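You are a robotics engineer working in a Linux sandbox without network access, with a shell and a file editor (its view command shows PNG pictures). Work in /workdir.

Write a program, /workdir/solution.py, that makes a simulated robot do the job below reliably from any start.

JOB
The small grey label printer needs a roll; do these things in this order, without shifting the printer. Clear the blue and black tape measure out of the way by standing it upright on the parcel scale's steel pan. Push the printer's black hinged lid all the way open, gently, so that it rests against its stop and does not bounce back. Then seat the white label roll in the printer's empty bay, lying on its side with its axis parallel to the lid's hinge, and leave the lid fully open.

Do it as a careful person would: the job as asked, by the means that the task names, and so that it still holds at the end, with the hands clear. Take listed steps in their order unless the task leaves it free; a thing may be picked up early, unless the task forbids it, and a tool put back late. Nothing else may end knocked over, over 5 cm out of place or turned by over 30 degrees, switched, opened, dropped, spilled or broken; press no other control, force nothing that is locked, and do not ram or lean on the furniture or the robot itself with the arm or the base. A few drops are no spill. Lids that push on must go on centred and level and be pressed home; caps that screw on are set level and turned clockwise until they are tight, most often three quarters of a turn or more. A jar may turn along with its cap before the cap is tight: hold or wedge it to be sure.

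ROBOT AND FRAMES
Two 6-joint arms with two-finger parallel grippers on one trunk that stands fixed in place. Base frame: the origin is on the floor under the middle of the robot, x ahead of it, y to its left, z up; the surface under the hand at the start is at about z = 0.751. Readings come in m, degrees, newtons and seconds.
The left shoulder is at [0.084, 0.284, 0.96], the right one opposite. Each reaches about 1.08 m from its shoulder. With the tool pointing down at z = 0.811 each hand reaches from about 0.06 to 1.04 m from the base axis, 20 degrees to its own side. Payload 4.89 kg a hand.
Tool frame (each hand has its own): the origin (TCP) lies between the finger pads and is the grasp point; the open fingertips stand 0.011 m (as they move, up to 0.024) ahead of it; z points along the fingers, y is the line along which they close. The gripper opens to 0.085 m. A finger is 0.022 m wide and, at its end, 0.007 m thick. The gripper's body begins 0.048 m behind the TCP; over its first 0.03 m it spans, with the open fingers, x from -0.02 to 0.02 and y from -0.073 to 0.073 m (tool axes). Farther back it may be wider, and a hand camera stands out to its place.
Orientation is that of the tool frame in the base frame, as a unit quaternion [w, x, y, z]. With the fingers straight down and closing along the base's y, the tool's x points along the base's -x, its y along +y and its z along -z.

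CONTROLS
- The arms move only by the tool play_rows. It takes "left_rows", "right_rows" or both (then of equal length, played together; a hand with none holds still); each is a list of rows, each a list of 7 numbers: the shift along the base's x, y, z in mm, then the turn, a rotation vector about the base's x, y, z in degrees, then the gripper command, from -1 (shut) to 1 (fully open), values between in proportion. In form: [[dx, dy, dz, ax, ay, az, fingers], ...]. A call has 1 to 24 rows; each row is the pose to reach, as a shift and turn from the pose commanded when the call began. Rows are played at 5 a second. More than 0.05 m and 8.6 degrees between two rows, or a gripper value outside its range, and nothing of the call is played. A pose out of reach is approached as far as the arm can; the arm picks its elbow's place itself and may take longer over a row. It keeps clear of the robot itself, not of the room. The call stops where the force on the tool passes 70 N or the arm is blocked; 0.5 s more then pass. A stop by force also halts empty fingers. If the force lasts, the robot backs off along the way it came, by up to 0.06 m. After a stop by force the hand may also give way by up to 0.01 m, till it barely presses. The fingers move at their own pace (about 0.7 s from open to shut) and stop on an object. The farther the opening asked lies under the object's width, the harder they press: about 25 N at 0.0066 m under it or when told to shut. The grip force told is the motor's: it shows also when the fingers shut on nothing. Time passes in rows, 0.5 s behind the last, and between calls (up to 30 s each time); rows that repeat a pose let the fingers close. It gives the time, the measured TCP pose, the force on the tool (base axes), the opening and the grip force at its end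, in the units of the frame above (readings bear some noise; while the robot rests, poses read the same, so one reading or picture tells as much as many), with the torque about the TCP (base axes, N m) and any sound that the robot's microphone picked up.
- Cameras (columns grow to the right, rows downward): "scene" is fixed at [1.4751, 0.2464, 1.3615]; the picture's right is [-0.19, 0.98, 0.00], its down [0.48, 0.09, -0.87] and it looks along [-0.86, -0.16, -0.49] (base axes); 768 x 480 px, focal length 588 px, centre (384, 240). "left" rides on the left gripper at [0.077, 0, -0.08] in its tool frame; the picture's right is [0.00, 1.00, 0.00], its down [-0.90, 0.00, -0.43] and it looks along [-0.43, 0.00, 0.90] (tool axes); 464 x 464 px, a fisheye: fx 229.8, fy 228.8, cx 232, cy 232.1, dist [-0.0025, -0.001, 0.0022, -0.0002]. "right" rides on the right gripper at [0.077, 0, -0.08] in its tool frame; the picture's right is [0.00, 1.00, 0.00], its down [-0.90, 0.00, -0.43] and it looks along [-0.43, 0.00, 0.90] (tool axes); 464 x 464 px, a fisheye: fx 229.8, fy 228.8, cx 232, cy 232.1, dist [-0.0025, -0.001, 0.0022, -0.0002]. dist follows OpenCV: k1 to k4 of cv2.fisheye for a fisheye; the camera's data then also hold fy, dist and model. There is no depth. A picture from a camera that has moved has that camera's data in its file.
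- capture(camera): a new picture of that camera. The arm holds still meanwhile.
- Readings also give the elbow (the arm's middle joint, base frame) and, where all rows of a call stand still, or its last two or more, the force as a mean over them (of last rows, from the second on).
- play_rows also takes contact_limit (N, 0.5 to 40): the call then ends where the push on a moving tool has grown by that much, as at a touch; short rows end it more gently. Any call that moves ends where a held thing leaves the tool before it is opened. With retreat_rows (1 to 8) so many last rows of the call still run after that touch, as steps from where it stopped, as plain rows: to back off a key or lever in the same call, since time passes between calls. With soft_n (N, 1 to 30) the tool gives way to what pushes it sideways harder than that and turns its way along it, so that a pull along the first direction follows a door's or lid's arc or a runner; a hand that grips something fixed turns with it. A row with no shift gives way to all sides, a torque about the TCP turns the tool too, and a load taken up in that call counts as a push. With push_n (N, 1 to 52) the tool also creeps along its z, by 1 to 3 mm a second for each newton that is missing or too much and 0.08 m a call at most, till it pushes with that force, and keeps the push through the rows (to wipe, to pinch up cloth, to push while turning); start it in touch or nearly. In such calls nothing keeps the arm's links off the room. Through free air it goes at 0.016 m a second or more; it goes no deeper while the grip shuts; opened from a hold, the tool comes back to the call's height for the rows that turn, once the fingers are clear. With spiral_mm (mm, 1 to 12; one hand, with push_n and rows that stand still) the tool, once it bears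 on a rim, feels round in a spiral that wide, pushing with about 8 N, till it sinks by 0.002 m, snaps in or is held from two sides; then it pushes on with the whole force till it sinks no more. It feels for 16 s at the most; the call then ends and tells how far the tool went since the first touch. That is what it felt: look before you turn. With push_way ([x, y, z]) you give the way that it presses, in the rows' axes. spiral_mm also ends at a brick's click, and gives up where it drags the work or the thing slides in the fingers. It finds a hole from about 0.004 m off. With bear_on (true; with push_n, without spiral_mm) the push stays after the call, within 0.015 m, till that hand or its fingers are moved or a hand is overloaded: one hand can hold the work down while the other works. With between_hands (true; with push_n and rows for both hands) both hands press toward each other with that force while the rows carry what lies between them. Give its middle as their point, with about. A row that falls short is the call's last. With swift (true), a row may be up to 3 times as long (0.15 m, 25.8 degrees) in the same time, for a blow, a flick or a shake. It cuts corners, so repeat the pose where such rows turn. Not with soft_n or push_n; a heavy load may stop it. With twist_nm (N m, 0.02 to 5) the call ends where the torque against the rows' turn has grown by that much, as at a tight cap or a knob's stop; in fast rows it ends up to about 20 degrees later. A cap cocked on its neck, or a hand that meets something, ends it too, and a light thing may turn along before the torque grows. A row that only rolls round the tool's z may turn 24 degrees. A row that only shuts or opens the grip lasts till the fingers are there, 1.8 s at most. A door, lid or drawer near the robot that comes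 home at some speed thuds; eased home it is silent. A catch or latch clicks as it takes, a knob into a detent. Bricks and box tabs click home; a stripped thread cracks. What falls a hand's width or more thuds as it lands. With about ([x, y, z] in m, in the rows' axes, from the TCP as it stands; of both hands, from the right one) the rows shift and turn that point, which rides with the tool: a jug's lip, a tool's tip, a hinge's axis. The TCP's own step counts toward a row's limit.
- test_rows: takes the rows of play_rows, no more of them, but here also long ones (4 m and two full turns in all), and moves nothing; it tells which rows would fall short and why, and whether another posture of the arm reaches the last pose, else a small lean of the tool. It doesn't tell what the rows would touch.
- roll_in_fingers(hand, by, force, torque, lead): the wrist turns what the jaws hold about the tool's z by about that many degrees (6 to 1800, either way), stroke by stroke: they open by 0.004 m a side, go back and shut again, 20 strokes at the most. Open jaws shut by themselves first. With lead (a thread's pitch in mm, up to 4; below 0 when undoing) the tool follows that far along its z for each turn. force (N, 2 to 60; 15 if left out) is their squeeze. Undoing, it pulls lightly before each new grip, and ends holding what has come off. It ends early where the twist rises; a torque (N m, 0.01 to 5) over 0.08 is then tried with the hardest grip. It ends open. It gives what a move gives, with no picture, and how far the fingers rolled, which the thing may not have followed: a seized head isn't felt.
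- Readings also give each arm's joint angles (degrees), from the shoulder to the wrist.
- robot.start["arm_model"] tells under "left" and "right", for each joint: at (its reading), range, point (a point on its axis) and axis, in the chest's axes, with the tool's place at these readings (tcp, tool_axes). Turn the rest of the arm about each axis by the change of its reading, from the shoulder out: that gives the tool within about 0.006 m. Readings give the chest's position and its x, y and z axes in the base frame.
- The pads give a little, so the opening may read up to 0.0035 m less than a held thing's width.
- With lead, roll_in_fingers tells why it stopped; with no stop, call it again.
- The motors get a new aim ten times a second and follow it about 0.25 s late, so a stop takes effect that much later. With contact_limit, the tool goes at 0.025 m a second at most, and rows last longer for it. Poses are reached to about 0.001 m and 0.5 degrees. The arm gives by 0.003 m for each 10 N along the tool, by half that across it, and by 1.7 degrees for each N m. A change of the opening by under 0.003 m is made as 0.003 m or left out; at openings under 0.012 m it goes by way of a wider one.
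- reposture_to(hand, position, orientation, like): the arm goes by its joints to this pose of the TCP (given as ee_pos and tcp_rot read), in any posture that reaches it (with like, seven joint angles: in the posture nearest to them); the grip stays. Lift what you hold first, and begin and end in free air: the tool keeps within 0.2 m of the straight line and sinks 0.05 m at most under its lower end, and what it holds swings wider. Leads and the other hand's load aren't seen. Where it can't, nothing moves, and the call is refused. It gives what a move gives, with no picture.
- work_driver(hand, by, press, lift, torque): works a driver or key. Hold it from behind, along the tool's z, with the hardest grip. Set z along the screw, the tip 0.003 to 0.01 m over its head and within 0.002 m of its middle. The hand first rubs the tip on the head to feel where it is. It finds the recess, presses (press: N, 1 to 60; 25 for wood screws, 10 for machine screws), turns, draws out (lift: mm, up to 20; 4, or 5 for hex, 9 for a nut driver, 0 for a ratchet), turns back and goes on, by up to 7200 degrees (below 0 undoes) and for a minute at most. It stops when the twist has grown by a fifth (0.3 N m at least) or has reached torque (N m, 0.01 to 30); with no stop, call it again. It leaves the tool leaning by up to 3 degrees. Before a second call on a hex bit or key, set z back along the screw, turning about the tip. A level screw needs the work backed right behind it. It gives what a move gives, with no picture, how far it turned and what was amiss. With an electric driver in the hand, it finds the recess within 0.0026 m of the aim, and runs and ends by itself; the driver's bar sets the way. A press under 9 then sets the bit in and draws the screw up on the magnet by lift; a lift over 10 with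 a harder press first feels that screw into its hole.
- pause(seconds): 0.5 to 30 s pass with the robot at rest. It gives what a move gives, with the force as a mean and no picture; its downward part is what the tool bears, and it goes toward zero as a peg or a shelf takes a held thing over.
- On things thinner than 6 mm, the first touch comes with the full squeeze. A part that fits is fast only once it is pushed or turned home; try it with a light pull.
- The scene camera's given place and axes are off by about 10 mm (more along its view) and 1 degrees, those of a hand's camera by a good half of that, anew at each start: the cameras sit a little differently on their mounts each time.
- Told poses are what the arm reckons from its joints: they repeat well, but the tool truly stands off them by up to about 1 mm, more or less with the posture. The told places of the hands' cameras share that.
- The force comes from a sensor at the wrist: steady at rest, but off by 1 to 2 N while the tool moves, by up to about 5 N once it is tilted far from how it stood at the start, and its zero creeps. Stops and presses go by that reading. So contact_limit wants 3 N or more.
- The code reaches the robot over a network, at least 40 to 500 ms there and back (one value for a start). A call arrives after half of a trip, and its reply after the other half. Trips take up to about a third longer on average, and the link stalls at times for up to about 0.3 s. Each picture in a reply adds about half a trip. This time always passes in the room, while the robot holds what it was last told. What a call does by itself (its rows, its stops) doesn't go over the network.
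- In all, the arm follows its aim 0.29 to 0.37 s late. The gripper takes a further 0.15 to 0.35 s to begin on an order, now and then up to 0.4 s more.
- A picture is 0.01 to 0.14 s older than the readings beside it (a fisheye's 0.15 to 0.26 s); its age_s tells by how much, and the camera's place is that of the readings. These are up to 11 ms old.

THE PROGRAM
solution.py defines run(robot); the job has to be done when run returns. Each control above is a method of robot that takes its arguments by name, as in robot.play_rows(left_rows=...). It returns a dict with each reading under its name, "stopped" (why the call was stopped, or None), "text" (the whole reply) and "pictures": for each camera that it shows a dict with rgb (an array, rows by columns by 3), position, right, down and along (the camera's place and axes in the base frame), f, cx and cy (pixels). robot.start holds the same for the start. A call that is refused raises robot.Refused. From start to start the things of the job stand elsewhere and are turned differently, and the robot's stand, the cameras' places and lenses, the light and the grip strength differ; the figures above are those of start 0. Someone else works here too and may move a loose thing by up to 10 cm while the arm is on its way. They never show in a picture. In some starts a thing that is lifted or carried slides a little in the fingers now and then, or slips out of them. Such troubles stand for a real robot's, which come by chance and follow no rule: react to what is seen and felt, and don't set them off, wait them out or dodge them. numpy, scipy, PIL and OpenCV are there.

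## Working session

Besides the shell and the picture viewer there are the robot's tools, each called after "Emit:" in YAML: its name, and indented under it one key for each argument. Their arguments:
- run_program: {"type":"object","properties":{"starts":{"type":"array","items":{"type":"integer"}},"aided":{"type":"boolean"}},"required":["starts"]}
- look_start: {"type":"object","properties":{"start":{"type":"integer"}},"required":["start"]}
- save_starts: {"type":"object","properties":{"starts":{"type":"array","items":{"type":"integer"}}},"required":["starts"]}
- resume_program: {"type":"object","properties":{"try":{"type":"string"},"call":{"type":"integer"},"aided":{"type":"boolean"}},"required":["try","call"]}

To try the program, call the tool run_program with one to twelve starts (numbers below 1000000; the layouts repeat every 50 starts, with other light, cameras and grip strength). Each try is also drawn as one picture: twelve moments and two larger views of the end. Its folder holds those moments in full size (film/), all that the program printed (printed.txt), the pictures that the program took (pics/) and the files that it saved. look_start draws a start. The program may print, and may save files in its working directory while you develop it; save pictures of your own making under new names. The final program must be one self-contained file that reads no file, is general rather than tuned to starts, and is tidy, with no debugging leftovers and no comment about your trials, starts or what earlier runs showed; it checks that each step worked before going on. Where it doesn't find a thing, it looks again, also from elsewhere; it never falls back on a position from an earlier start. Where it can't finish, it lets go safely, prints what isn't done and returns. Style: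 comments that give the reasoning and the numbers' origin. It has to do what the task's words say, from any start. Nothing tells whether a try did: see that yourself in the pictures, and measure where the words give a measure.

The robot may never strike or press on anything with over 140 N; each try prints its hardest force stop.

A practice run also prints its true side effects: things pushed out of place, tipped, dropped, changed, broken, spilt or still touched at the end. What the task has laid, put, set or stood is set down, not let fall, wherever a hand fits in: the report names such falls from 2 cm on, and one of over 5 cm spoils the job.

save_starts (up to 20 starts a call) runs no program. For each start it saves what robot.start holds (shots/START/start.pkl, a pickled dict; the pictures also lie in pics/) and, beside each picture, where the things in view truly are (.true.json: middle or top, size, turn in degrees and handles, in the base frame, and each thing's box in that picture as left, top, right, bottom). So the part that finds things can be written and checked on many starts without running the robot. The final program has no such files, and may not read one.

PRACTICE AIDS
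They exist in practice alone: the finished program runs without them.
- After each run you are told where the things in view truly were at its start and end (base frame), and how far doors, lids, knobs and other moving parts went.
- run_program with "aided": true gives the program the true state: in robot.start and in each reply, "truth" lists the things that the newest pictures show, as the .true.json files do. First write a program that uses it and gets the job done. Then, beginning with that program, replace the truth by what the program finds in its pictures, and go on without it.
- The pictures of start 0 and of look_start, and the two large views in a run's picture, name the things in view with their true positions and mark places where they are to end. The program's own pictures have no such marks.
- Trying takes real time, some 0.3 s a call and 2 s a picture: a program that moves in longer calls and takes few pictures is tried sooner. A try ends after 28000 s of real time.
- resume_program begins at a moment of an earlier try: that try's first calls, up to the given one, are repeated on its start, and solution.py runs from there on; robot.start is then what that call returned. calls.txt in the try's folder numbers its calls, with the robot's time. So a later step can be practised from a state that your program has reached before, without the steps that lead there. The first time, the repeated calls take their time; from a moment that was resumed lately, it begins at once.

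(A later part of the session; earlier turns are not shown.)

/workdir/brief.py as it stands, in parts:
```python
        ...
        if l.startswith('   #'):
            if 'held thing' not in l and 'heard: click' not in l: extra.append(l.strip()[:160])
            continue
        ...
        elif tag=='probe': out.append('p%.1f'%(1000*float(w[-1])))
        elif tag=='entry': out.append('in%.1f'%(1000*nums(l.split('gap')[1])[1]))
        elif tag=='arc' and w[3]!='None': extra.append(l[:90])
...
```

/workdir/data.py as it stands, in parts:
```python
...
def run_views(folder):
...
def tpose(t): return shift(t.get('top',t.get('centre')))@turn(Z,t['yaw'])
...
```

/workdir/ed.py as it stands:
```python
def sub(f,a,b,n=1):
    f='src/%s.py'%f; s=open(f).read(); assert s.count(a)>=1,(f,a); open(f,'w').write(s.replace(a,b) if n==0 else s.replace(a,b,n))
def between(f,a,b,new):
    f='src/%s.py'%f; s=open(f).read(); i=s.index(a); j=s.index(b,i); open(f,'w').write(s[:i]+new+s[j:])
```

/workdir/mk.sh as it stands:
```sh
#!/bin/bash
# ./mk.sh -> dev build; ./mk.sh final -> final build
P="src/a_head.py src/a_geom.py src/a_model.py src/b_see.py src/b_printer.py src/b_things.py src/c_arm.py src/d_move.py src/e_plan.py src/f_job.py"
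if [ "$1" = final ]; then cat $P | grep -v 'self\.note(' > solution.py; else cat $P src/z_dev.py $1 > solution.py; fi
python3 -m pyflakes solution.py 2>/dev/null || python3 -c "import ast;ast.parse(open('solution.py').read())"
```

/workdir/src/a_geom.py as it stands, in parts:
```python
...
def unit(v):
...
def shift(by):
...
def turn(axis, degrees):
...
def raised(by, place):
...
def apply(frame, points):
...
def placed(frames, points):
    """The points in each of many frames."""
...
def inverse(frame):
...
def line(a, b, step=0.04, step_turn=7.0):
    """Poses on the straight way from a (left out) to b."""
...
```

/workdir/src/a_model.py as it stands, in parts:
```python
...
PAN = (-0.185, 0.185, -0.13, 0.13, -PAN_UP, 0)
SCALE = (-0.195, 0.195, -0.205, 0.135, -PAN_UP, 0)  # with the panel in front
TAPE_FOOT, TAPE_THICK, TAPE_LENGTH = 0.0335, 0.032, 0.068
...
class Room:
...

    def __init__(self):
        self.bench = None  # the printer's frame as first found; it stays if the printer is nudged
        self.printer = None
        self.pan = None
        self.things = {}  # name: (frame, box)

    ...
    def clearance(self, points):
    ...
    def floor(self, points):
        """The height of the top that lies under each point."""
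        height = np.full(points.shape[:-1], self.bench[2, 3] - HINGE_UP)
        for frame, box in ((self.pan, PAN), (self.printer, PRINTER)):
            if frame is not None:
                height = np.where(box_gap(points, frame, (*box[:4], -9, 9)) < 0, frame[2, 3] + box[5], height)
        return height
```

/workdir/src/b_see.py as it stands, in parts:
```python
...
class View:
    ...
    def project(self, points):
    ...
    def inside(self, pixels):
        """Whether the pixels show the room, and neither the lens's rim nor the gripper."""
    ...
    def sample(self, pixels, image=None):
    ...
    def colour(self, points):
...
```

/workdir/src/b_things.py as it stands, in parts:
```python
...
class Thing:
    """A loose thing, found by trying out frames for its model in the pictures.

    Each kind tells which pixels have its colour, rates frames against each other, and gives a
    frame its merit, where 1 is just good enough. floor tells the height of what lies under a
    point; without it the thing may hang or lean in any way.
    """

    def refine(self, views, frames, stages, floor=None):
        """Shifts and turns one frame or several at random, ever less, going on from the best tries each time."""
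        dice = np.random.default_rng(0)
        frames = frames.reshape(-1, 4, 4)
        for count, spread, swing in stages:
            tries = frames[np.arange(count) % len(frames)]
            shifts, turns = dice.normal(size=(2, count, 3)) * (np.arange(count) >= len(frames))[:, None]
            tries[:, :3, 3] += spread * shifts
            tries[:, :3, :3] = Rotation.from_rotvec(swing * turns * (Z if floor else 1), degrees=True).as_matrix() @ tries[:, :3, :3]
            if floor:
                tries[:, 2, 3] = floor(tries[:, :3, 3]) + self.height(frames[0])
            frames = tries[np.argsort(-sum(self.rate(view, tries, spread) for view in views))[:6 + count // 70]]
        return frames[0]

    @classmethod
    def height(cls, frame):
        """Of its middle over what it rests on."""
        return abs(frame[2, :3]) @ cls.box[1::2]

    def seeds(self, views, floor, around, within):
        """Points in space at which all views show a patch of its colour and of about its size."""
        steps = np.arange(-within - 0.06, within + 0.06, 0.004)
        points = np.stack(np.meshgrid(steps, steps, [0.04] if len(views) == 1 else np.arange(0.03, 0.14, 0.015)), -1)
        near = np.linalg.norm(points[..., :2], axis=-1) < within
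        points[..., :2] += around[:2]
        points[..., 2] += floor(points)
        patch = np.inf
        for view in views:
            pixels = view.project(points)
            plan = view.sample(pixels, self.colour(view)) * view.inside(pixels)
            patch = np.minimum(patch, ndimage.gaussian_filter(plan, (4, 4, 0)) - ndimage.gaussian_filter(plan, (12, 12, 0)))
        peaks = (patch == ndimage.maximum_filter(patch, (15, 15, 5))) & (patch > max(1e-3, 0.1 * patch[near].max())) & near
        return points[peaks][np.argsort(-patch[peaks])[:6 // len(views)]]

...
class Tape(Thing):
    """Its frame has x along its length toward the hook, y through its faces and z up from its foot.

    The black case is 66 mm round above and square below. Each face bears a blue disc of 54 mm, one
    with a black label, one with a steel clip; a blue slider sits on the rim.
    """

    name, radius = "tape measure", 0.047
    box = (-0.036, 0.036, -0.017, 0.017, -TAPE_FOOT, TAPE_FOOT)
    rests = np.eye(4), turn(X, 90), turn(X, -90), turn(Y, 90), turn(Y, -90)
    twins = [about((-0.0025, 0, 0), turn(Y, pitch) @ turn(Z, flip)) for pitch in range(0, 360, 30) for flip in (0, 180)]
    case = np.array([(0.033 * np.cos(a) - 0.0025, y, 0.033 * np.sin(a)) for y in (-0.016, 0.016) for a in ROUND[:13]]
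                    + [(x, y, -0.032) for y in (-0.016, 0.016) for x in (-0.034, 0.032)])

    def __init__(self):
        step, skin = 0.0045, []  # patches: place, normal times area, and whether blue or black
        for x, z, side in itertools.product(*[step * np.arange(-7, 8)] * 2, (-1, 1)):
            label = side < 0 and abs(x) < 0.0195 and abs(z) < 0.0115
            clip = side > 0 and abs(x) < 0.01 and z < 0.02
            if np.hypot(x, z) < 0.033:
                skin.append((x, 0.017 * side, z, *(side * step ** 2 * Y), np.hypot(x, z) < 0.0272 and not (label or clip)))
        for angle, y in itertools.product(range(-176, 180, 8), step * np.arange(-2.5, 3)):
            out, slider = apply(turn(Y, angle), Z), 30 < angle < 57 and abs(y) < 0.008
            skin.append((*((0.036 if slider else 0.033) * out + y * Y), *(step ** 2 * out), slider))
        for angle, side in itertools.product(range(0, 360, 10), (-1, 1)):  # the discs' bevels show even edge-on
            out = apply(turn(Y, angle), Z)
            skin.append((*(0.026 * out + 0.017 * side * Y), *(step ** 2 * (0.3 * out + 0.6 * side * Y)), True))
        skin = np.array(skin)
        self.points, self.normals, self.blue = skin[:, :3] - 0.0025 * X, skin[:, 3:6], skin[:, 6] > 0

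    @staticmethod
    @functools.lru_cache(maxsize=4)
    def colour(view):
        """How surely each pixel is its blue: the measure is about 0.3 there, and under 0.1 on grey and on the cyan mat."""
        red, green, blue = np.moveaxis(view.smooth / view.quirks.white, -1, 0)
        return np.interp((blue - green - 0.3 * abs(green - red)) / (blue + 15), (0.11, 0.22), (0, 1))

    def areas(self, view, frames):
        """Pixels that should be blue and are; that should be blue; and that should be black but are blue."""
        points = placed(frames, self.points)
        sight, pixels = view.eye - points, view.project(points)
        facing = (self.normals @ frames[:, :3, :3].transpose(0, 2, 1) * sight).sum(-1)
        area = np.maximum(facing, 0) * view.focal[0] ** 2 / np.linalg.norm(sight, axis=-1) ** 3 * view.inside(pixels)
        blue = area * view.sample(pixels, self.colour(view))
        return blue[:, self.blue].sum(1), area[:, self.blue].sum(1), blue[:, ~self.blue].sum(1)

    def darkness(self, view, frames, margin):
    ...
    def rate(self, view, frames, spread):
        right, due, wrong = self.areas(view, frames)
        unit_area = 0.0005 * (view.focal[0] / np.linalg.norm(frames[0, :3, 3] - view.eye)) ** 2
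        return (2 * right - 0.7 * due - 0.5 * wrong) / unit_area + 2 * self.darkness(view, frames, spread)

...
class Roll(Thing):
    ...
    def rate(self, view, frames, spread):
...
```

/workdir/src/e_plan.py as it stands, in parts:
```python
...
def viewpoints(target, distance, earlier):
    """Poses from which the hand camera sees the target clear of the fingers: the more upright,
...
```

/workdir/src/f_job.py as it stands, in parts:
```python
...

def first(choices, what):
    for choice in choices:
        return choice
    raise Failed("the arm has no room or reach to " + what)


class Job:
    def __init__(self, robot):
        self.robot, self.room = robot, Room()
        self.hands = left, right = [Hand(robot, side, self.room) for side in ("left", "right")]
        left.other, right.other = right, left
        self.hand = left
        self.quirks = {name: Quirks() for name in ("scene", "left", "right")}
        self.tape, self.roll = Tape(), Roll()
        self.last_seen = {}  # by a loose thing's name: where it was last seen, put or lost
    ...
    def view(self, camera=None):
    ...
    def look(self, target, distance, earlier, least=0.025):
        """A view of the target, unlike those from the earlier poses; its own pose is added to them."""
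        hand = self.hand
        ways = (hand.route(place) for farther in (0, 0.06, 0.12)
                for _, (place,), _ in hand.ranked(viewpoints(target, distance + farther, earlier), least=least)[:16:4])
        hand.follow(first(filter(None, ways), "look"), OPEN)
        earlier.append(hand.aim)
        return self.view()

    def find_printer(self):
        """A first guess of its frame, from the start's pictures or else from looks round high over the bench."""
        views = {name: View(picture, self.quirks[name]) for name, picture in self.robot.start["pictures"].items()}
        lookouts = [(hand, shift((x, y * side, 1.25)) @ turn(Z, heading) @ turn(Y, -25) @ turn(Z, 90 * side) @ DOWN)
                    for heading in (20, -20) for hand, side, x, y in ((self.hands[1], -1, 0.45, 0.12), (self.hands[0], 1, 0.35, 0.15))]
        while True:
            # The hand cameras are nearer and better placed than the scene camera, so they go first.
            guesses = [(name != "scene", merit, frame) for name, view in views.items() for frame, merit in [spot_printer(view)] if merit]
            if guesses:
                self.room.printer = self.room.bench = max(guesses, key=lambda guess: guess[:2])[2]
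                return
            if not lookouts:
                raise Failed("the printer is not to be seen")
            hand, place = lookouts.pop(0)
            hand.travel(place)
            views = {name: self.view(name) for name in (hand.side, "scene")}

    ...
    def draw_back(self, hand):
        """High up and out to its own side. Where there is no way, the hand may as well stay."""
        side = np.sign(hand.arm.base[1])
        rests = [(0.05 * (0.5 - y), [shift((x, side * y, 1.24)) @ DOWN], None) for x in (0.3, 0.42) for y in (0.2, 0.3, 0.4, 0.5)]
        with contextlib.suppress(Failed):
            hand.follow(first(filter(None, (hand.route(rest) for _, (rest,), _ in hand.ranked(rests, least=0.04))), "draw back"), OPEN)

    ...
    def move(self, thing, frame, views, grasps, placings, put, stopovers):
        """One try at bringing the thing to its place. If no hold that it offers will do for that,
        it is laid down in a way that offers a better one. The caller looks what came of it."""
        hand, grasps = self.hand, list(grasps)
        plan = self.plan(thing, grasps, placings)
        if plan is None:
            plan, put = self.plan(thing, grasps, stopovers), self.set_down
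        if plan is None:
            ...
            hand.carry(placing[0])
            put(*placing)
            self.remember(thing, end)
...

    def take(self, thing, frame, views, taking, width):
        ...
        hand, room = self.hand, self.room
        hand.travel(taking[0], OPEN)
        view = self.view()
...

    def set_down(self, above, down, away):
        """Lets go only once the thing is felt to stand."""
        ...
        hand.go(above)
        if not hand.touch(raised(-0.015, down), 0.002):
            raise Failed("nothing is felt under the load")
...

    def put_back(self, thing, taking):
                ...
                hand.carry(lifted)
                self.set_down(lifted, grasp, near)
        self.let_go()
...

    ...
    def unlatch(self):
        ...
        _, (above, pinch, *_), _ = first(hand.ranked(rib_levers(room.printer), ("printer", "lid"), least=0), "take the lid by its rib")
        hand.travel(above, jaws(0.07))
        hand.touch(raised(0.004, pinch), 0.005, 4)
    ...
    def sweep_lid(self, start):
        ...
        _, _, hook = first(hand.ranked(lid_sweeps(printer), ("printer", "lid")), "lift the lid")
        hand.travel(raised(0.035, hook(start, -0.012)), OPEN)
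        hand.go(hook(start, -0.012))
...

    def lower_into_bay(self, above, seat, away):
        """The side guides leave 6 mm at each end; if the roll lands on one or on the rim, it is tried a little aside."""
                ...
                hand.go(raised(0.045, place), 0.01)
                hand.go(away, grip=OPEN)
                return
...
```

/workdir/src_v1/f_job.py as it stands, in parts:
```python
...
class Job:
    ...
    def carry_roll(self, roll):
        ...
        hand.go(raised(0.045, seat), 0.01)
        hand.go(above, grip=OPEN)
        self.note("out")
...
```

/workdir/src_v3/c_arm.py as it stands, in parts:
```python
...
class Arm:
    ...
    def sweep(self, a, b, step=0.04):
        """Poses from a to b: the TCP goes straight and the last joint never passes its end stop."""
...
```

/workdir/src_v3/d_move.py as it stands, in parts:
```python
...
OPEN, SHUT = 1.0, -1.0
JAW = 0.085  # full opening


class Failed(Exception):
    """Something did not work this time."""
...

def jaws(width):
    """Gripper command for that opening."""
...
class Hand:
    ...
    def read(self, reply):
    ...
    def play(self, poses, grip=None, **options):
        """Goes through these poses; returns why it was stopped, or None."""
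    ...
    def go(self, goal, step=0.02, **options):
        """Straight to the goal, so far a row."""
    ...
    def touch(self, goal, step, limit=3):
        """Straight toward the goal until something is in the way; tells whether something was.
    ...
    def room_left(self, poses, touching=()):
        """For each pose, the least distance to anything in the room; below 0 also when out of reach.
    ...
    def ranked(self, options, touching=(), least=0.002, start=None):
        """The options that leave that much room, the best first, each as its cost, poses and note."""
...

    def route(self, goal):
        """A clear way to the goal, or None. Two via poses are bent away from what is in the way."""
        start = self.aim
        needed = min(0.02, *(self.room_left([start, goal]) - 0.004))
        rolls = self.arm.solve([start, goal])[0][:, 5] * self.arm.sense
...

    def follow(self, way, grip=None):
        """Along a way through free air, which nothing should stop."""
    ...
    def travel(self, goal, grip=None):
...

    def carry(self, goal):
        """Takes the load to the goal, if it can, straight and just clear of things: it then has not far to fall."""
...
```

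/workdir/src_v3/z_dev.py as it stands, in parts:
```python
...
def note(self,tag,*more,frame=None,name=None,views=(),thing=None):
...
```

Emit:
resume_program:
  try: "028_start7"
  call: 30
  aided: true

```text
start 7: the program ran to its end; ended at 99 s after 2 calls; force stops 0; side effects: tape measure tipped; tape measure is still touched; printer lid was not taken as far as it goes; picture: runs/029_start7/film.png
truly, at the start (base frame, m): tape measure middle [0.844, 0.2, 0.906], turned -88.0 degrees; scale platter top [0.724, -0.129, 0.81], turned 179.0 degrees; printer lid middle [0.842, 0.2, 0.867], turned to -0.0 degrees (shut 0.0, open 100.0); label roll middle [0.367, -0.183, 0.789], turned -86.0 degrees; bench lamp switch middle [0.46, 0.422, 1.142], turned to 8.0 degrees (shut -8.0, open 8.0); print button middle [0.727, 0.241, 0.876], slid to -0.0 (shut 0.0, open 0.003); printer switch middle [0.731, 0.151, 0.876], turned to -8.0 degrees (shut -8.0, open 8.0); cleaning rag middle [0.34, 0.3, 0.75], its own corners [[0.198, 0.341, 0.75], [0.2, 0.338, 0.751], [0.455, 0.383, 0.751], [0.455, 0.385, 0.75]], 52% lying open; scale switch middle [0.6, 0.037, 0.797], turned to 8.0 degrees (shut -8.0, open 8.0); daylight lamp box middle [0.521, -0.354, 0.862], turned -88.0 degrees; label printer middle [0.76, 0.197, 0.812], turned -88.0 degrees; tare button middle [0.665, 0.036, 0.797], slid to -0.0 (shut 0.0, open 0.003); label printer plug middle [0.774, 0.435, 0.822], turned 2.0 degrees
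truly, at the end (base frame, m): tape measure middle [0.74, -0.118, 0.855], turned -140.0 degrees; scale platter top [0.724, -0.129, 0.81], turned 179.0 degrees; printer lid middle [0.842, 0.2, 0.867], turned to -0.0 degrees (shut 0.0, open 100.0); label roll middle [0.367, -0.183, 0.789], turned -86.0 degrees; parcel scale middle [0.725, -0.099, 0.781], turned 179.0 degrees; tare button middle [0.665, 0.036, 0.797], slid to -0.0 (shut 0.0, open 0.003); scale switch middle [0.6, 0.037, 0.797], turned to 8.0 degrees (shut -8.0, open 8.0); printer switch middle [0.731, 0.151, 0.876], turned to -8.0 degrees (shut -8.0, open 8.0); daylight lamp box middle [0.521, -0.354, 0.862], turned -88.0 degrees; short carton flap middle [0.775, -0.399, 1.046], turned to 120.0 degrees (shut 0.0, open 120.0); long carton flap middle [0.638, -0.669, 1.051], turned to 120.0 degrees (shut 0.0, open 120.0); label printer middle [0.76, 0.197, 0.812], turned -88.0 degrees; daylight lamp box middle [0.721, -0.474, 0.873], turned 2.0 degrees; long carton flap middle [1.042, -0.192, 0.997], turned to -0.2 degrees (shut 0.0, open 120.0); daylight lamp box middle [0.835, -0.469, 0.873], turned 2.0 degrees; print button middle [0.727, 0.241, 0.876], slid to -0.0 (shut 0.0, open 0.003)
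truly, parts that move: printer lid turns from 0 (shut) to 100 (open) degrees: -0 at the start, -0 to -0 on the way, -0 at the end; bench lamp switch turns from -8 (shut) to 8 (open) degrees: 8 at the start, 8 to 8 on the way, 8 at the end; print button slides from 0 (shut) to 3 (open) mm: -0 at the start, -0 to -0 on the way, -0 at the end; printer switch turns from -8 (shut) to 8 (open) degrees: -8 at the start, -8 to -8 on the way, -8 at the end; scale switch turns from -8 (shut) to 8 (open) degrees: 8 at the start, 8 to 8 on the way, 8 at the end; tare button slides from 0 (shut) to 3 (open) mm: -0 at the start, -0 to -0 on the way, -0 at the end; long carton flap turns from 0 (shut) to 120 (open) degrees: 120 at the start, 120 to 120 on the way, 120 at the end; short carton flap turns from 0 (shut) to 120 (open) degrees: 120 at the start, 120 to 120 on the way, 120 at the end
{'name': 'tape measure', 'centre': [0.74, -0.118, 0.855], 'size': [0.072, 0.032, 0.067], 'yaw': -140.0, 'tilt': 67, 'foot_top_z': [0.809, 0.901]} [ 0.0162  0.0136 -0.0249] [ 8.62809754e-03 -6.60753059e-05  3.15112927e-02] [[ 0.69  0.64  0.33]
 [ 0.58 -0.77  0.27]
 [ 0.42  0.   -0.91]] [1.1, -0.6, -1.9] [-0.01, 0.23, 0.06]
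{'name': 'tape measure', 'centre': [0.74, -0.118, 0.855], 'size': [0.072, 0.032, 0.067], 'yaw': -140.0, 'tilt': 67, 'foot_top_z': [0.809, 0.901]} [ 0.0162  0.0136 -0.0249] [ 8.62809754e-03 -6.60753059e-05  3.15112927e-02] [[ 0.69  0.64  0.33]
 [ 0.58 -0.77  0.27]
 [ 0.42  0.   -0.91]] [1.1, -0.6, -1.9] [-0.01, 0.23, 0.06]
```

Emit:
resume_program:
  try: "028_start10"
  call: 32
  aided: true

```text
start 10: the program ran to its end; ended at 92 s after 2 calls; force stops 0; side effects: tape measure tipped; tape measure is still touched; printer lid was not taken as far as it goes; picture: runs/030_start10/film.png
truly, at the start (base frame, m): tape measure middle [0.95, 0.273, 0.909], turned -83.0 degrees; scale platter top [0.92, -0.116, 0.812], turned -76.0 degrees; printer lid middle [0.949, 0.273, 0.87], turned to -0.0 degrees (shut 0.0, open 100.0); label roll middle [0.47, -0.049, 0.791], turned -145.0 degrees; bench lamp switch middle [0.551, 0.466, 1.145], turned to 8.0 degrees (shut -8.0, open 8.0); daylight lamp box middle [0.669, -0.303, 0.864], turned -83.0 degrees; cleaning rag middle [0.44, 0.336, 0.753], its own corners [[0.296, 0.367, 0.752], [0.298, 0.364, 0.754], [0.549, 0.428, 0.754], [0.55, 0.43, 0.752]], 52% lying open; tare button middle [0.775, -0.215, 0.8], slid to -0.0 (shut 0.0, open 0.003); scale switch middle [0.79, -0.278, 0.8], turned to 8.0 degrees (shut -8.0, open 8.0); print button middle [0.831, 0.305, 0.879], slid to -0.0 (shut 0.0, open 0.003); short carton flap middle [0.925, -0.329, 1.049], turned to 120.0 degrees (shut 0.0, open 120.0); daylight lamp box middle [0.682, -0.437, 0.864], turned -78.0 degrees
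truly, at the end (base frame, m): tape measure middle [0.882, -0.082, 0.858], turned -176.0 degrees; scale platter top [0.921, -0.119, 0.812], turned -77.0 degrees; printer lid middle [0.949, 0.273, 0.87], turned to -0.0 degrees (shut 0.0, open 100.0); label roll middle [0.47, -0.049, 0.791], turned -145.0 degrees; parcel scale middle [0.891, -0.126, 0.783], turned -77.0 degrees; tare button middle [0.775, -0.217, 0.8], slid to -0.0 (shut 0.0, open 0.003); scale switch middle [0.79, -0.28, 0.8], turned to 8.0 degrees (shut -8.0, open 8.0); daylight lamp box middle [0.669, -0.303, 0.864], turned -83.0 degrees; printer switch middle [0.842, 0.216, 0.879], turned to -8.0 degrees (shut -8.0, open 8.0); short carton flap middle [0.925, -0.329, 1.049], turned to 120.0 degrees (shut 0.0, open 120.0); daylight lamp box middle [0.99, -0.395, 0.875], turned 7.0 degrees; long carton flap middle [1.176, -0.103, 0.999], turned to -0.2 degrees (shut 0.0, open 120.0); label printer middle [0.867, 0.264, 0.815], turned -83.0 degrees; packed carton middle [1.235, -0.096, 0.875], turned -83.0 degrees; print button middle [0.831, 0.305, 0.879], slid to -0.0 (shut 0.0, open 0.003); daylight lamp box middle [0.682, -0.437, 0.864], turned -78.0 degrees
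truly, parts that move: printer lid turns from 0 (shut) to 100 (open) degrees: -0 at the start, -0 to -0 on the way, -0 at the end; bench lamp switch turns from -8 (shut) to 8 (open) degrees: 8 at the start, 8 to 8 on the way, 8 at the end; tare button slides from 0 (shut) to 3 (open) mm: -0 at the start, -0 to -0 on the way, -0 at the end; scale switch turns from -8 (shut) to 8 (open) degrees: 8 at the start, 8 to 8 on the way, 8 at the end; print button slides from 0 (shut) to 3 (open) mm: -0 at the start, -0 to -0 on the way, -0 at the end; short carton flap turns from 0 (shut) to 120 (open) degrees: 120 at the start, 120 to 120 on the way, 120 at the end; long carton flap turns from 0 (shut) to 120 (open) degrees: 120 at the start, -0.2 to 120 on the way, -0.2 at the end; printer switch turns from -8 (shut) to 8 (open) degrees: -8 at the start, -8 to -8 on the way, -8 at the end
{'name': 'tape measure', 'centre': [0.882, -0.082, 0.858], 'size': [0.072, 0.032, 0.067], 'yaw': -176.0, 'tilt': 63, 'foot_top_z': [0.81, 0.905]} [ 0.0238  0.0013 -0.0264] [-0.01609432 -0.00032517  0.03171683] [[-0.96 -0.07  0.26]
 [-0.07  1.    0.02]
 [-0.26 -0.   -0.97]] [-0.4, -0.2, 0.4] [0.01, -0.11, 0.02]
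{'name': 'tape measure', 'centre': [0.882, -0.082, 0.858], 'size': [0.072, 0.032, 0.067], 'yaw': -176.0, 'tilt': 63, 'foot_top_z': [0.81, 0.905]} [ 0.0238  0.0013 -0.0264] [-0.01609432 -0.00032517  0.03171683] [[-0.96 -0.07  0.26]
 [-0.07  1.    0.02]
 [-0.26 -0.   -0.97]] [-0.4, -0.2, 0.4] [0.01, -0.11, 0.02]
```

```bash
cd /workdir && cat > tapeset.py <<'E'
from data import *
import os
def tape_true(t):
    return tpose(t)@turn(Y,{101:-101,1:0,0:0}[t['tilt']])
def sets(pat='runs/02[2-8]*'):
    for run in sorted(glob.glob(pat)):
        if not os.path.exists(run+'/notes.txt'): continue
        N=[int(l.split()[0][1:]) for l in open(run+'/notes.txt') if ' found tape' in l]
        if not N: continue
        V=run_views(run)
        for n in N:
            vs=[v for v in V if v.log['n']<=n][-3:]; t=vs[-1].log['truth']['tape measure']
            yield run[5:],n,vs,t
E
cat > t48.py <<'E'
from tapeset import *
res=0.0005; A,B=np.meshgrid(np.arange(-.05,.05,res),np.arange(-.05,.05,res)[::-1]); ims=[]
S=list(sets())
for tilt in (1,101):
  for y in (0,0.012):
    acc=[]
    for run,n,vs,t in S:
        if t['tilt']!=tilt or not 0.83<t['centre'][2]<0.86 or (run,n)==('028_start10',45): continue
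        for v in vs:
          for sg in (1,-1):
            P=apply(tape_true(t),np.stack([A,0*A+sg*y,B],-1)); px=v.project(P); g=v.sample(px,v.smooth[...,1])
            acc.append(np.interp(g,(100,170),(0,1))*v.inside(px))
    acc=np.array(acc); print(len(acc)); m=np.percentile(acc,97 if tilt==1 else 100,axis=0)
    im=cv2.cvtColor(cv2.resize((m*200+40).astype(np.uint8),None,fx=3,fy=3),cv2.COLOR_GRAY2BGR)
    for k in range(0,600,60): im[k]=(0,160,0); im[:,k]=(0,160,0)
    for p in Tape.case: cv2.circle(im,(int(300+p[0]*6000),int(300-p[2]*6000)),3,(0,0,255),-1)
    ims.append(im)
faces=[]
for run,n,vs,t in S:
    for v in vs:
        F=tape_true(t); e=apply(inverse(F),v.eye); faces.append((abs(unit(e)[1])/np.linalg.norm(e)*(t['centre'][2]<0.86),t['tilt'],v,F,np.sign(e[1])))
for k,tilt in enumerate((1,101)):
    _,_,v,F,sg=max([f for f in faces if f[1]==tilt],key=lambda f:f[0])
    im=v.colour(apply(F,np.stack([A,0*A+sg*0.015,B],-1)))[...,::-1]; im=cv2.resize((255*(im/255)**0.6).astype(np.uint8),None,fx=3,fy=3)
    for j in range(0,600,60): im[j]=(0,160,0); im[:,j]=(0,160,0)
    ims.insert(2+3*k,im)
cv2.imwrite('m.png',np.vstack([np.hstack(ims[:3]),np.hstack(ims[3:])]))
E
python3 t48.py
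```

```text
288
288
18
18
```

View /workdir/m.png

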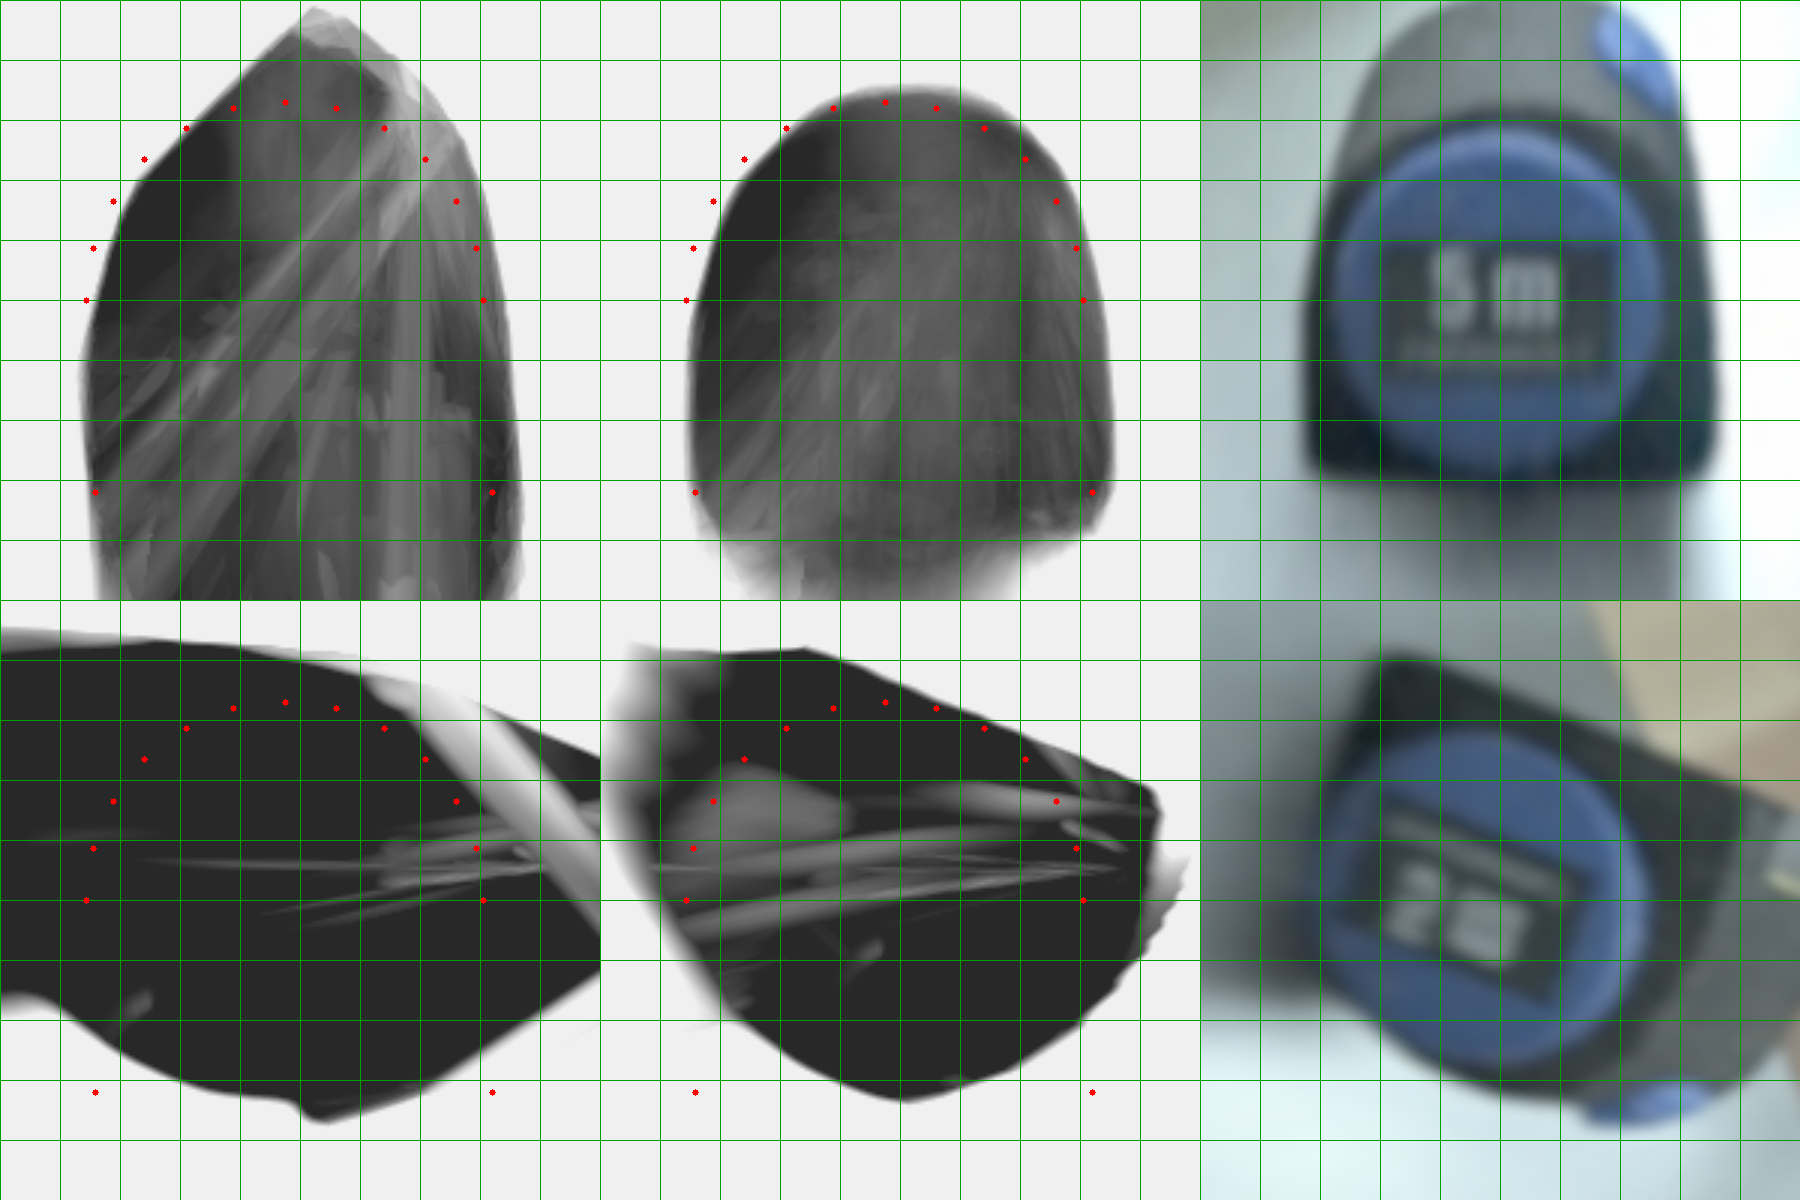

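```bash
cd /workdir && python3 - <<'E'
s=open('tapeset.py').read().replace("tpose(t)@turn(Y,{101:-101,1:0,0:0}[t['tilt']])","tpose(t)@(turn(Z,180)@turn(Y,-101) if t['tilt']==101 else np.eye(4))"); open('tapeset.py','w').write(s)
E
sed -i "s/cv2.imwrite('m.png',\(.*\))$/cv2.imwrite('m.png',cv2.resize(\1,None,fx=0.75,fy=0.75))/" t48.py; python3 t48.py
```

```text
288
288
18
18
```

View /workdir/m.png

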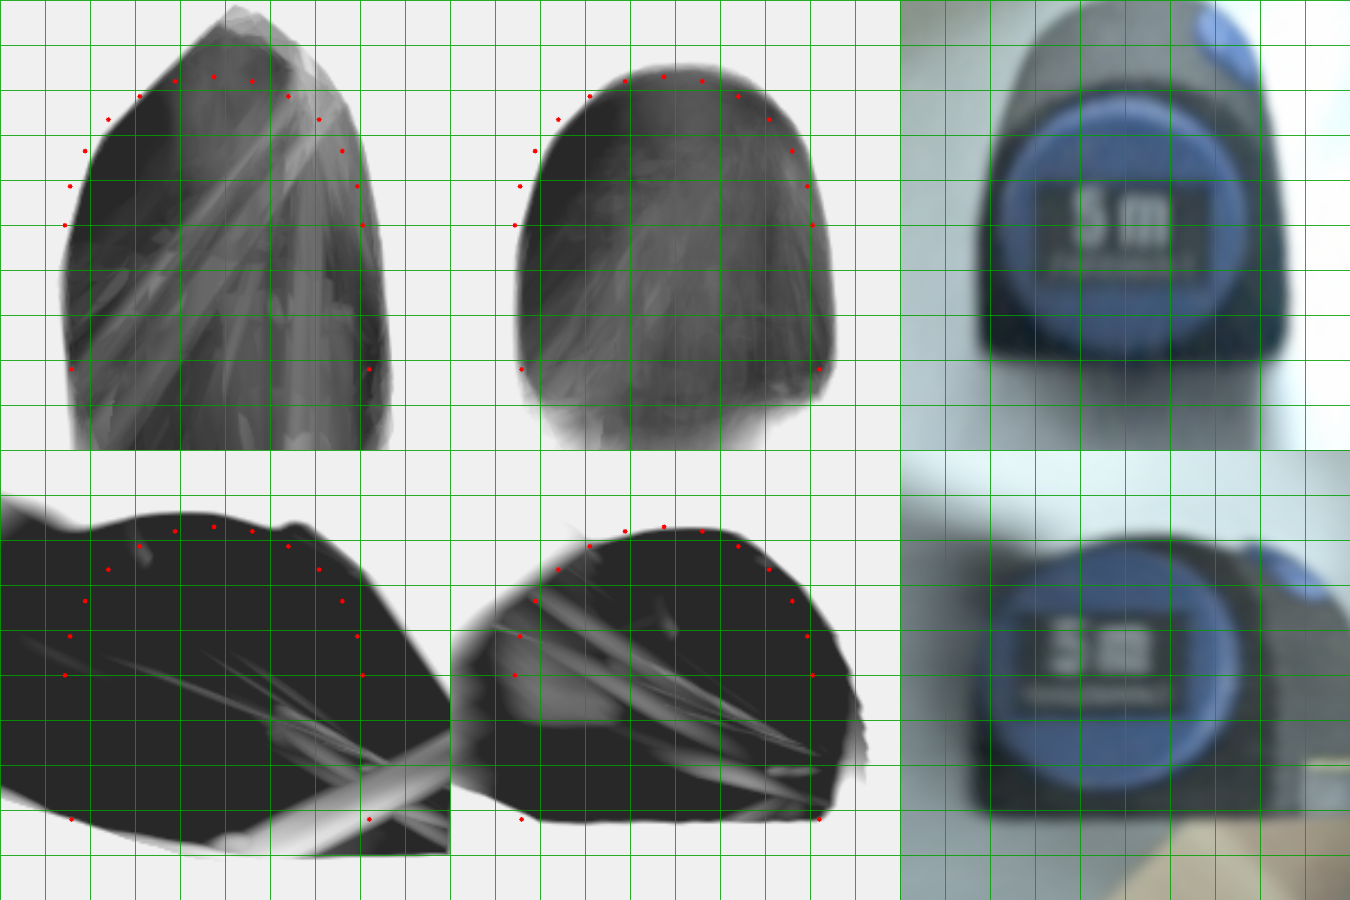

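```bash
cd /workdir && python3 - <<'E'
from ed import *
between('b_things','    rests = np.eye(4), turn(X, 90), turn(X, -90)','    def __init__(self):\n        step','''    rests = np.eye(4), turn(X, 90), turn(X, -90), turn(Y, 101), turn(Y, -101)  # on its foot, a face or a flank
    twins = [turn(Y, pitch) @ turn(Z, flip) for pitch in range(0, 360, 30) for flip in (0, 180)]
    case = np.array([(0.034 * np.cos(a) - 0.001, y, 0.0445 * np.sin(a) - 0.012) for y in (-0.015, 0.015) for a in ROUND[:13]]
                    + [(x, y, -0.032) for y in (-0.015, 0.015) for x in (-0.035, 0.033)])

''')
sub('b_things','skin[:, :3] - 0.0025 * X','skin[:, :3] - 0.0015 * X')
sub('b_things','(0.036 if slider else 0.033)','(0.035 if slider else 0.032)')
sub('b_things','np.hypot(x, z) < 0.033','np.hypot(x, z) < 0.032')
sub('b_things','The black case is 66 mm round above and square below.','The black case is round above and square below.')
E
cat > t49.py <<'E'
from tapeset import *
from multiprocessing import Pool
tape=Tape(); S=list(sets())
def one(k):
    run,n,vs,t=S[k]; T=tape_true(t); fl=lambda p:t['centre'][2]-(0.0335 if t['tilt']<5 else 0.035)
    o=[]
    for r in (0,3,4):
        best=max((tape.refine(vs,tape.refine(vs,shift(T[:3,3])@turn(Z,t['yaw']+y)@tape.rests[r],ROUGH[2:],fl),FINE,fl) for y in (0,180)),key=lambda f:sum(tape.rate(v,f[None],0.002)[0] for v in vs))
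        o.append((sum(tape.rate(v,best[None],0.002)[0] for v in vs),sum(tape.darkness(v,best[None],0.002)[0] for v in vs),best))
    D=inverse(T)@o[0 if t['tilt']<5 else 2][2]
    return '%s %d tilt%d z%.2f rate %s dark %s err %s %.1f'%(run,n,t['tilt'],T[2,3],np.round([x[0] for x in o],1),np.round([x[1] for x in o],2),(D[:3,3]*1000).round(1),np.degrees(D[1,0]))
print(tape.height(tape.rests[4]))
Tape.height=classmethod(lambda c,f:0.0015-(c.case@f[2,:3]).min()); print([tape.height(r) for r in tape.rests])
with Pool(4) as p:
    for l in p.map(one,[k for k in range(len(S)) if S[k][3]['tilt']>5 or k%3==1]): print(l)
E
nproc; time python3 t49.py
```

```text
2
0.04173067994923015
[np.float64(0.0335), np.float64(0.016500000000000008), np.float64(0.016500000000000008), np.float64(0.032664385101661274), np.float64(0.034627639468556605)]
022_start3 22 tilt1 z0.91 rate [6.5 3.7 4.8] dark [0.42 0.34 0.17] err [-1.6 -0.3  0. ] 2.3
022_start35 38 tilt1 z0.85 rate [3.7 1.7 1.9] dark [0.6  0.59 0.31] err [ 0.5 -1.6  0. ] 3.3
023_start0 23 tilt1 z0.91 rate [4.3 1.4 2.7] dark [0.28 0.31 0.06] err [-0.7  0.4  0. ] 2.0
023_start13 43 tilt1 z0.84 rate [4.6 2.9 3.3] dark [0.98 0.58 0.76] err [ 0.1 -1.2  0. ] 0.4
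023_start27 23 tilt1 z0.92 rate [6.1 2.6 3.8] dark [0.32 0.28 0.03] err [-0.4 -0.2  0. ] 2.3
023_start3 43 tilt1 z0.85 rate [4.8 2.  2.5] dark [0.8  0.9  0.57] err [-0.1 -0.3  0. ] 0.5
024_start1 26 tilt1 z0.90 rate [5.1 2.8 3.3] dark [0.38 0.35 0.2 ] err [ 2.  -0.1  0. ] 1.3
024_start10 25 tilt1 z0.91 rate [5.3 2.1 3.5] dark [0.26 0.27 0.09] err [-0.7  0.5  0. ] 0.7
024_start14 23 tilt1 z0.91 rate [5.9 2.8 4.1] dark [0.36 0.28 0.18] err [ 1.3 -1.   0. ] 2.0
024_start18 22 tilt1 z0.90 rate [6.3 2.9 4.3] dark [0.28 0.29 0.04] err [-0.6 -0.4  0. ] 3.1
024_start19 23 tilt1 z0.91 rate [4.7 2.1 3. ] dark [0.32 0.28 0.1 ] err [-0.1 -0.8  0. ] -1.2
024_start20 25 tilt1 z0.92 rate [5.7 3.  3.9] dark [0.3  0.29 0.11] err [ 0.8 -0.5  0. ] 2.0
024_start4 40 tilt1 z0.91 rate [6.8 3.7 4.5] dark [0.32 0.28 0.06] err [-0.7 -1.1  0. ] 3.1
024_start54 22 tilt1 z0.91 rate [7.8 5.  5.9] dark [0.57 0.49 0.25] err [0.6 0.3 0. ] 1.5
024_start7 22 tilt1 z0.91 rate [6.6 3.5 4.5] dark [0.42 0.37 0.03] err [ 0.3 -0.8  0. ] 2.8
025_start1 45 tilt1 z0.84 rate [6.  2.9 3.4] dark [1.06 0.92 0.63] err [-0.4  0.9  0. ] -1.3
025_start14 42 tilt1 z0.84 rate [5.  2.2 2.5] dark [0.81 0.93 0.61] err [1.3 0.7 0. ] -0.7
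025_start18 41 tilt1 z0.84 rate [5.9 3.  3.3] dark [0.97 1.03 0.45] err [0.1 0.3 0. ] 1.7
025_start20 44 tilt1 z0.85 rate [6.9 3.9 4.2] dark [0.93 0.91 0.44] err [ 0.9 -0.2  0. ] 1.6
028_start10 45 tilt101 z0.83 rate [2.6 2.  3.4] dark [0.46 0.62 0.62] err [0.2 0.2 2.8] 0.7
028_start10 66 tilt101 z0.85 rate [3.1 3.6 3.9] dark [0.74 1.13 1.12] err [-0.  -1.2  1.8] 0.7
028_start10 143 tilt101 z0.85 rate [3.4 4.  4.4] dark [0.65 1.15 1.16] err [-0.  -1.3  1.8] 0.7
028_start14 25 tilt1 z0.91 rate [6.6 3.6 4.5] dark [0.43 0.42 0.02] err [ 1.6 -0.8  0. ] 2.6
028_start23 24 tilt1 z0.90 rate [5.5 2.3 3.6] dark [0.26 0.27 0.1 ] err [ 0.9 -0.5  0. ] 1.8
028_start55 22 tilt1 z0.91 rate [5.7 2.7 3.7] dark [0.43 0.35 0.1 ] err [ 0.1 -1.6  0. ] 0.8
028_start69 26 tilt1 z0.90 rate [4.5 1.9 2.9] dark [0.3  0.27 0.12] err [ 0.4 -2.   0. ] -0.1
028_start7 22 tilt1 z0.91 rate [6.6 3.5 4.5] dark [0.41 0.36 0.04] err [ 0.1 -0.8  0. ] 3.4
028_start7 41 tilt101 z0.84 rate [5.1 4.4 6.7] dark [0.87 0.67 1.06] err [-0.2  0.9  1. ] 0.4
028_start7 147 tilt1 z0.84 rate [6.  2.8 3. ] dark [0.94 0.88 0.42] err [ 0.9 -0.6  0. ] 1.2
028_start74 119 tilt1 z0.84 rate [5.6 2.4 2.9] dark [1.08 1.04 0.56] err [-0.6  0.7  0. ] -1.2
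028_start84 114 tilt1 z0.84 rate [6.5 3.2 3.9] dark [1.13 0.97 0.62] err [-0.5 -0.3  0. ] -0.1
real	0m57.115s
user	1m45.030s
sys	0m0.931s
```

```bash
cd /workdir && python3 - <<'E'
from ed import *
between('b_things','''    @classmethod
    def height''','    def seeds','')
sub('b_things','''    Each kind tells which pixels have its colour, rates frames against each other, and gives a
    frame its merit, where 1 is just good enough. floor tells the height of what lies under a
    point; without it the thing may hang or lean in any way.''','''    Each kind tells which pixels have its colour and how high its middle rests, rates frames against
    each other, and gives a frame its merit, where 1 is just good enough. floor tells the height of
    what lies under a point; without it the thing may hang or lean in any way.''')
sub('b_things','''    @staticmethod
    @functools.lru_cache(maxsize=4)
    def colour(view):
        """How surely''','''    @classmethod
    def height(cls, frame):
        return 0.0015 - (cls.case @ frame[2, :3]).min()  # the case's outline lies inside its rounded edges

    @staticmethod
    @functools.lru_cache(maxsize=4)
    def colour(view):
        """How surely''')
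sub('b_things','''    @staticmethod
    @functools.lru_cache(maxsize=4)
    def colour(view):
        return view.smooth.min''','''    @staticmethod
    def height(frame):
        return ROLL_HALF * abs(frame[2, 0]) + ROLL_RADIUS * np.hypot(*frame[2, 1:3])

    @staticmethod
    @functools.lru_cache(maxsize=4)
    def colour(view):
        return view.smooth.min''')
sub('b_things','unit_area + 2 * self.darkness','unit_area + 3 * self.darkness')
sub('a_model','((self.pan, PAN), (self.printer, PRINTER))','((self.pan, (*SCALE[:5], PANEL_Z)), (self.pan, PAN), (self.printer, PRINTER))')
sub('a_model','SCALE = (-0.195, 0.195, -0.205, 0.135, -PAN_UP, 0)  # with the panel in front','SCALE, PANEL_Z = (-0.195, 0.195, -0.205, 0.135, -PAN_UP, 0), -0.015  # with the panel in front')
s=open('src/d_move.py').read(); s=s[:s.index('    def carry')]+'''    def low_way(self, goal):
        """If there is one: a straight way to the goal that keeps the load just clear of things, so that it has not far to fall."""
        way = np.array([self.aim, *self.arm.sweep(self.aim, goal, 0.03)])
        middles = placed(way, self.load[0][None])
        heights = self.room.bench[2, 3] + np.arange(-0.05, 0.3, 0.004)
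        clear = self.room.clearance(middles * (1, 1, 0) + heights[:, None] * Z) > self.load[1] + 0.01
        span = np.linalg.norm(middles[..., :2] - middles[:, 0, :2], axis=-1)
        way[:, 2, 3] += (heights[clear.argmax(1)] - span).max(1) - middles[:, 0, 2]  # slopes of 45 degrees at most
        stops = [self.aim, *way, goal]
        if self.room_left(way).min() > min(0.008, self.room_left([way[0], goal]).min() - 0.002) > -0.004:
            return [p for a, b in zip(stops, stops[1:]) for p in line(a, b, 0.045)]
        self.go(way[0])
        return None

    def carry(self, goal):
        """Takes the load to the goal, or over it. A load that has slid down in the fingers is felt
        when it meets something, before it is dragged, and is carried higher from there on."""
        for _ in range(4):
            way = self.low_way(goal) or self.route(goal)
            if way is None:
                break
            if not self.play(way, contact_limit=5):
                return
            self.go(raised(SAG, self.aim), 0.01)
            goal = raised(SAG, goal)
            self.load[0][:] -= SAG * self.aim[2, :3]
        raise Failed("the %s arm finds no clear way for its load" % self.side)
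'''; open('src/d_move.py','w').write(s)
sub('d_move','JAW = 0.085  # full opening\n','JAW = 0.085  # full opening\nSAG = 0.025  # about the height at which a load is carried over things\n')
E
grep -n "hand.go(above)" src/f_job.py
```

```text
202:        hand.go(above)
253:            hand.go(above)
353:        hand.go(above)
```

```bash
cd /workdir && python3 - <<'E'
from ed import *
sub('d_move','''    def route(self, goal):
        """A clear way to the goal, or None. Two via poses are bent away from what is in the way."""
        start = self.aim
''','''    def route(self, start, goal):
        """A clear way, or None. Two via poses are bent away from what is in the way."""
''')
between('d_move','    def follow','    def low_way','''    def travel(self, goals, grip=None):
        """To the first of the goals that there is a way to. It leads through free air, so nothing should stop it."""
        way = first(filter(None, (self.route(self.aim, goal) for goal in goals)), "get there")
        stopped = self.play([*way, way[-1], way[-1]], grip)
        if stopped:
            raise Failed("the %s arm did not get through: %s" % (self.side, stopped))
        self.aim = self.pose  # at rest in free air the two agree; this clears what earlier stops left unknown

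''')
sub('d_move','"""If there is one: a straight way to the goal that keeps the load just clear of things, so that it has not far to fall."""','"""A way for the load: if there is room, straight and just clear of things, so that it has not far to fall."""')
s=open('src/d_move.py').read(); s=s[:s.index('        self.go(way[0])')]+'''        return line(self.aim, way[0]) + first(filter(None, [self.route(way[0], goal)]), "carry its load")

    def carry(self, goal):
        """Takes the load to the goal, or over it. A load that has slid down in the fingers is felt
        when it meets something, before it is dragged, and is carried higher from there on."""
        for _ in range(4):
            if not self.play([*self.low_way(goal), goal, goal], contact_limit=5):
                self.aim = self.pose
                return
            self.other.robot.job.note("SAG")  # self.note(
            self.go(raised(SAG, self.aim), 0.01)
            goal = raised(SAG, goal)
            self.load[0][:] -= SAG * self.aim[2, :3]
        raise Failed("the load keeps meeting something")
'''; open('src/d_move.py','w').write(s)
between('f_job','def first','class Job','')
sub('d_move','def jaws','''def first(choices, what):
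    for choice in choices:
        return choice
    raise Failed("the arm has no room or reach to " + what)


def jaws''')
between('f_job','        ways = (hand.route','        earlier.append','''        hand.travel((place for farther in (0, 0.06, 0.12)
                     for _, (place,), _ in hand.ranked(viewpoints(target, distance + farther, earlier), least=least)[:16:4]), OPEN)
''')
sub('f_job','hand.travel(place)','hand.travel([place])')
sub('f_job','''hand.follow(first(filter(None, (hand.route(rest) for _, (rest,), _ in hand.ranked(rests, least=0.04))), "draw back"), OPEN)''','''hand.travel([rest for _, (rest,), _ in hand.ranked(rests, least=0.04)], OPEN)''')
sub('f_job','hand.travel(taking[0], OPEN)','hand.travel(taking[:1], OPEN)')
sub('f_job','hand.travel(above, jaws','hand.travel([above], jaws')
sub('f_job','hand.travel(raised(0.035, hook(start, -0.012)), OPEN)','hand.travel([raised(0.035, hook(start, -0.012))], OPEN)')
sub('f_job','''    def set_down(self, above, down, away):''','''    def set_down(self, down, away):''')
sub('f_job','''        hand.go(above)
        if not hand.touch(raised(-0.015''','''        if not hand.touch(raised(-0.015''')
sub('f_job','put(*placing)','put(*placing[1:])')
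sub('f_job','self.set_down(lifted, grasp, near)','self.set_down(grasp, near)')
sub('f_job','def lower_into_bay(self, above, seat, away)','def lower_into_bay(self, seat, above)')
sub('f_job','hand.go(away, grip=OPEN)','hand.go(above, grip=OPEN)')
E
./mk.sh; grep -n "follow\|travel" src/[a-f]_*.py; sed -i "s/        elif tag=='entry'/        elif tag=='SAG': out.append(w[0]+'SAG')\n        elif tag=='entry'/; s/if 'held thing' not in l and 'heard: click' not in l: extra.append(l.strip()\[:160\])/if 'held thing' in l: out.append(w[0]+'DROP')\n            elif 'heard: click' not in l: extra.append(l.strip()[:160])/" brief.py
```

```text
src/a_head.py:5:look: if that shows it done, the next one follows; if not, it is tried from what is seen. So a
src/d_move.py:99:        left = (spare - 4) * 0.002  # a degree of joint travel counts like 2 mm of room
src/d_move.py:147:    def travel(self, goals, grip=None):
src/f_job.py:28:        hand.travel((place for farther in (0, 0.06, 0.12)
src/f_job.py:47:            hand.travel([place])
src/f_job.py:61:            hand.travel([rest for _, (rest,), _ in hand.ranked(rests, least=0.04)], OPEN)
src/f_job.py:172:        hand.travel(taking[:1], OPEN)
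src/f_job.py:242:        hand.travel([above], jaws(0.07))
src/f_job.py:294:        hand.travel([raised(0.035, hook(start, -0.012))], OPEN)
```

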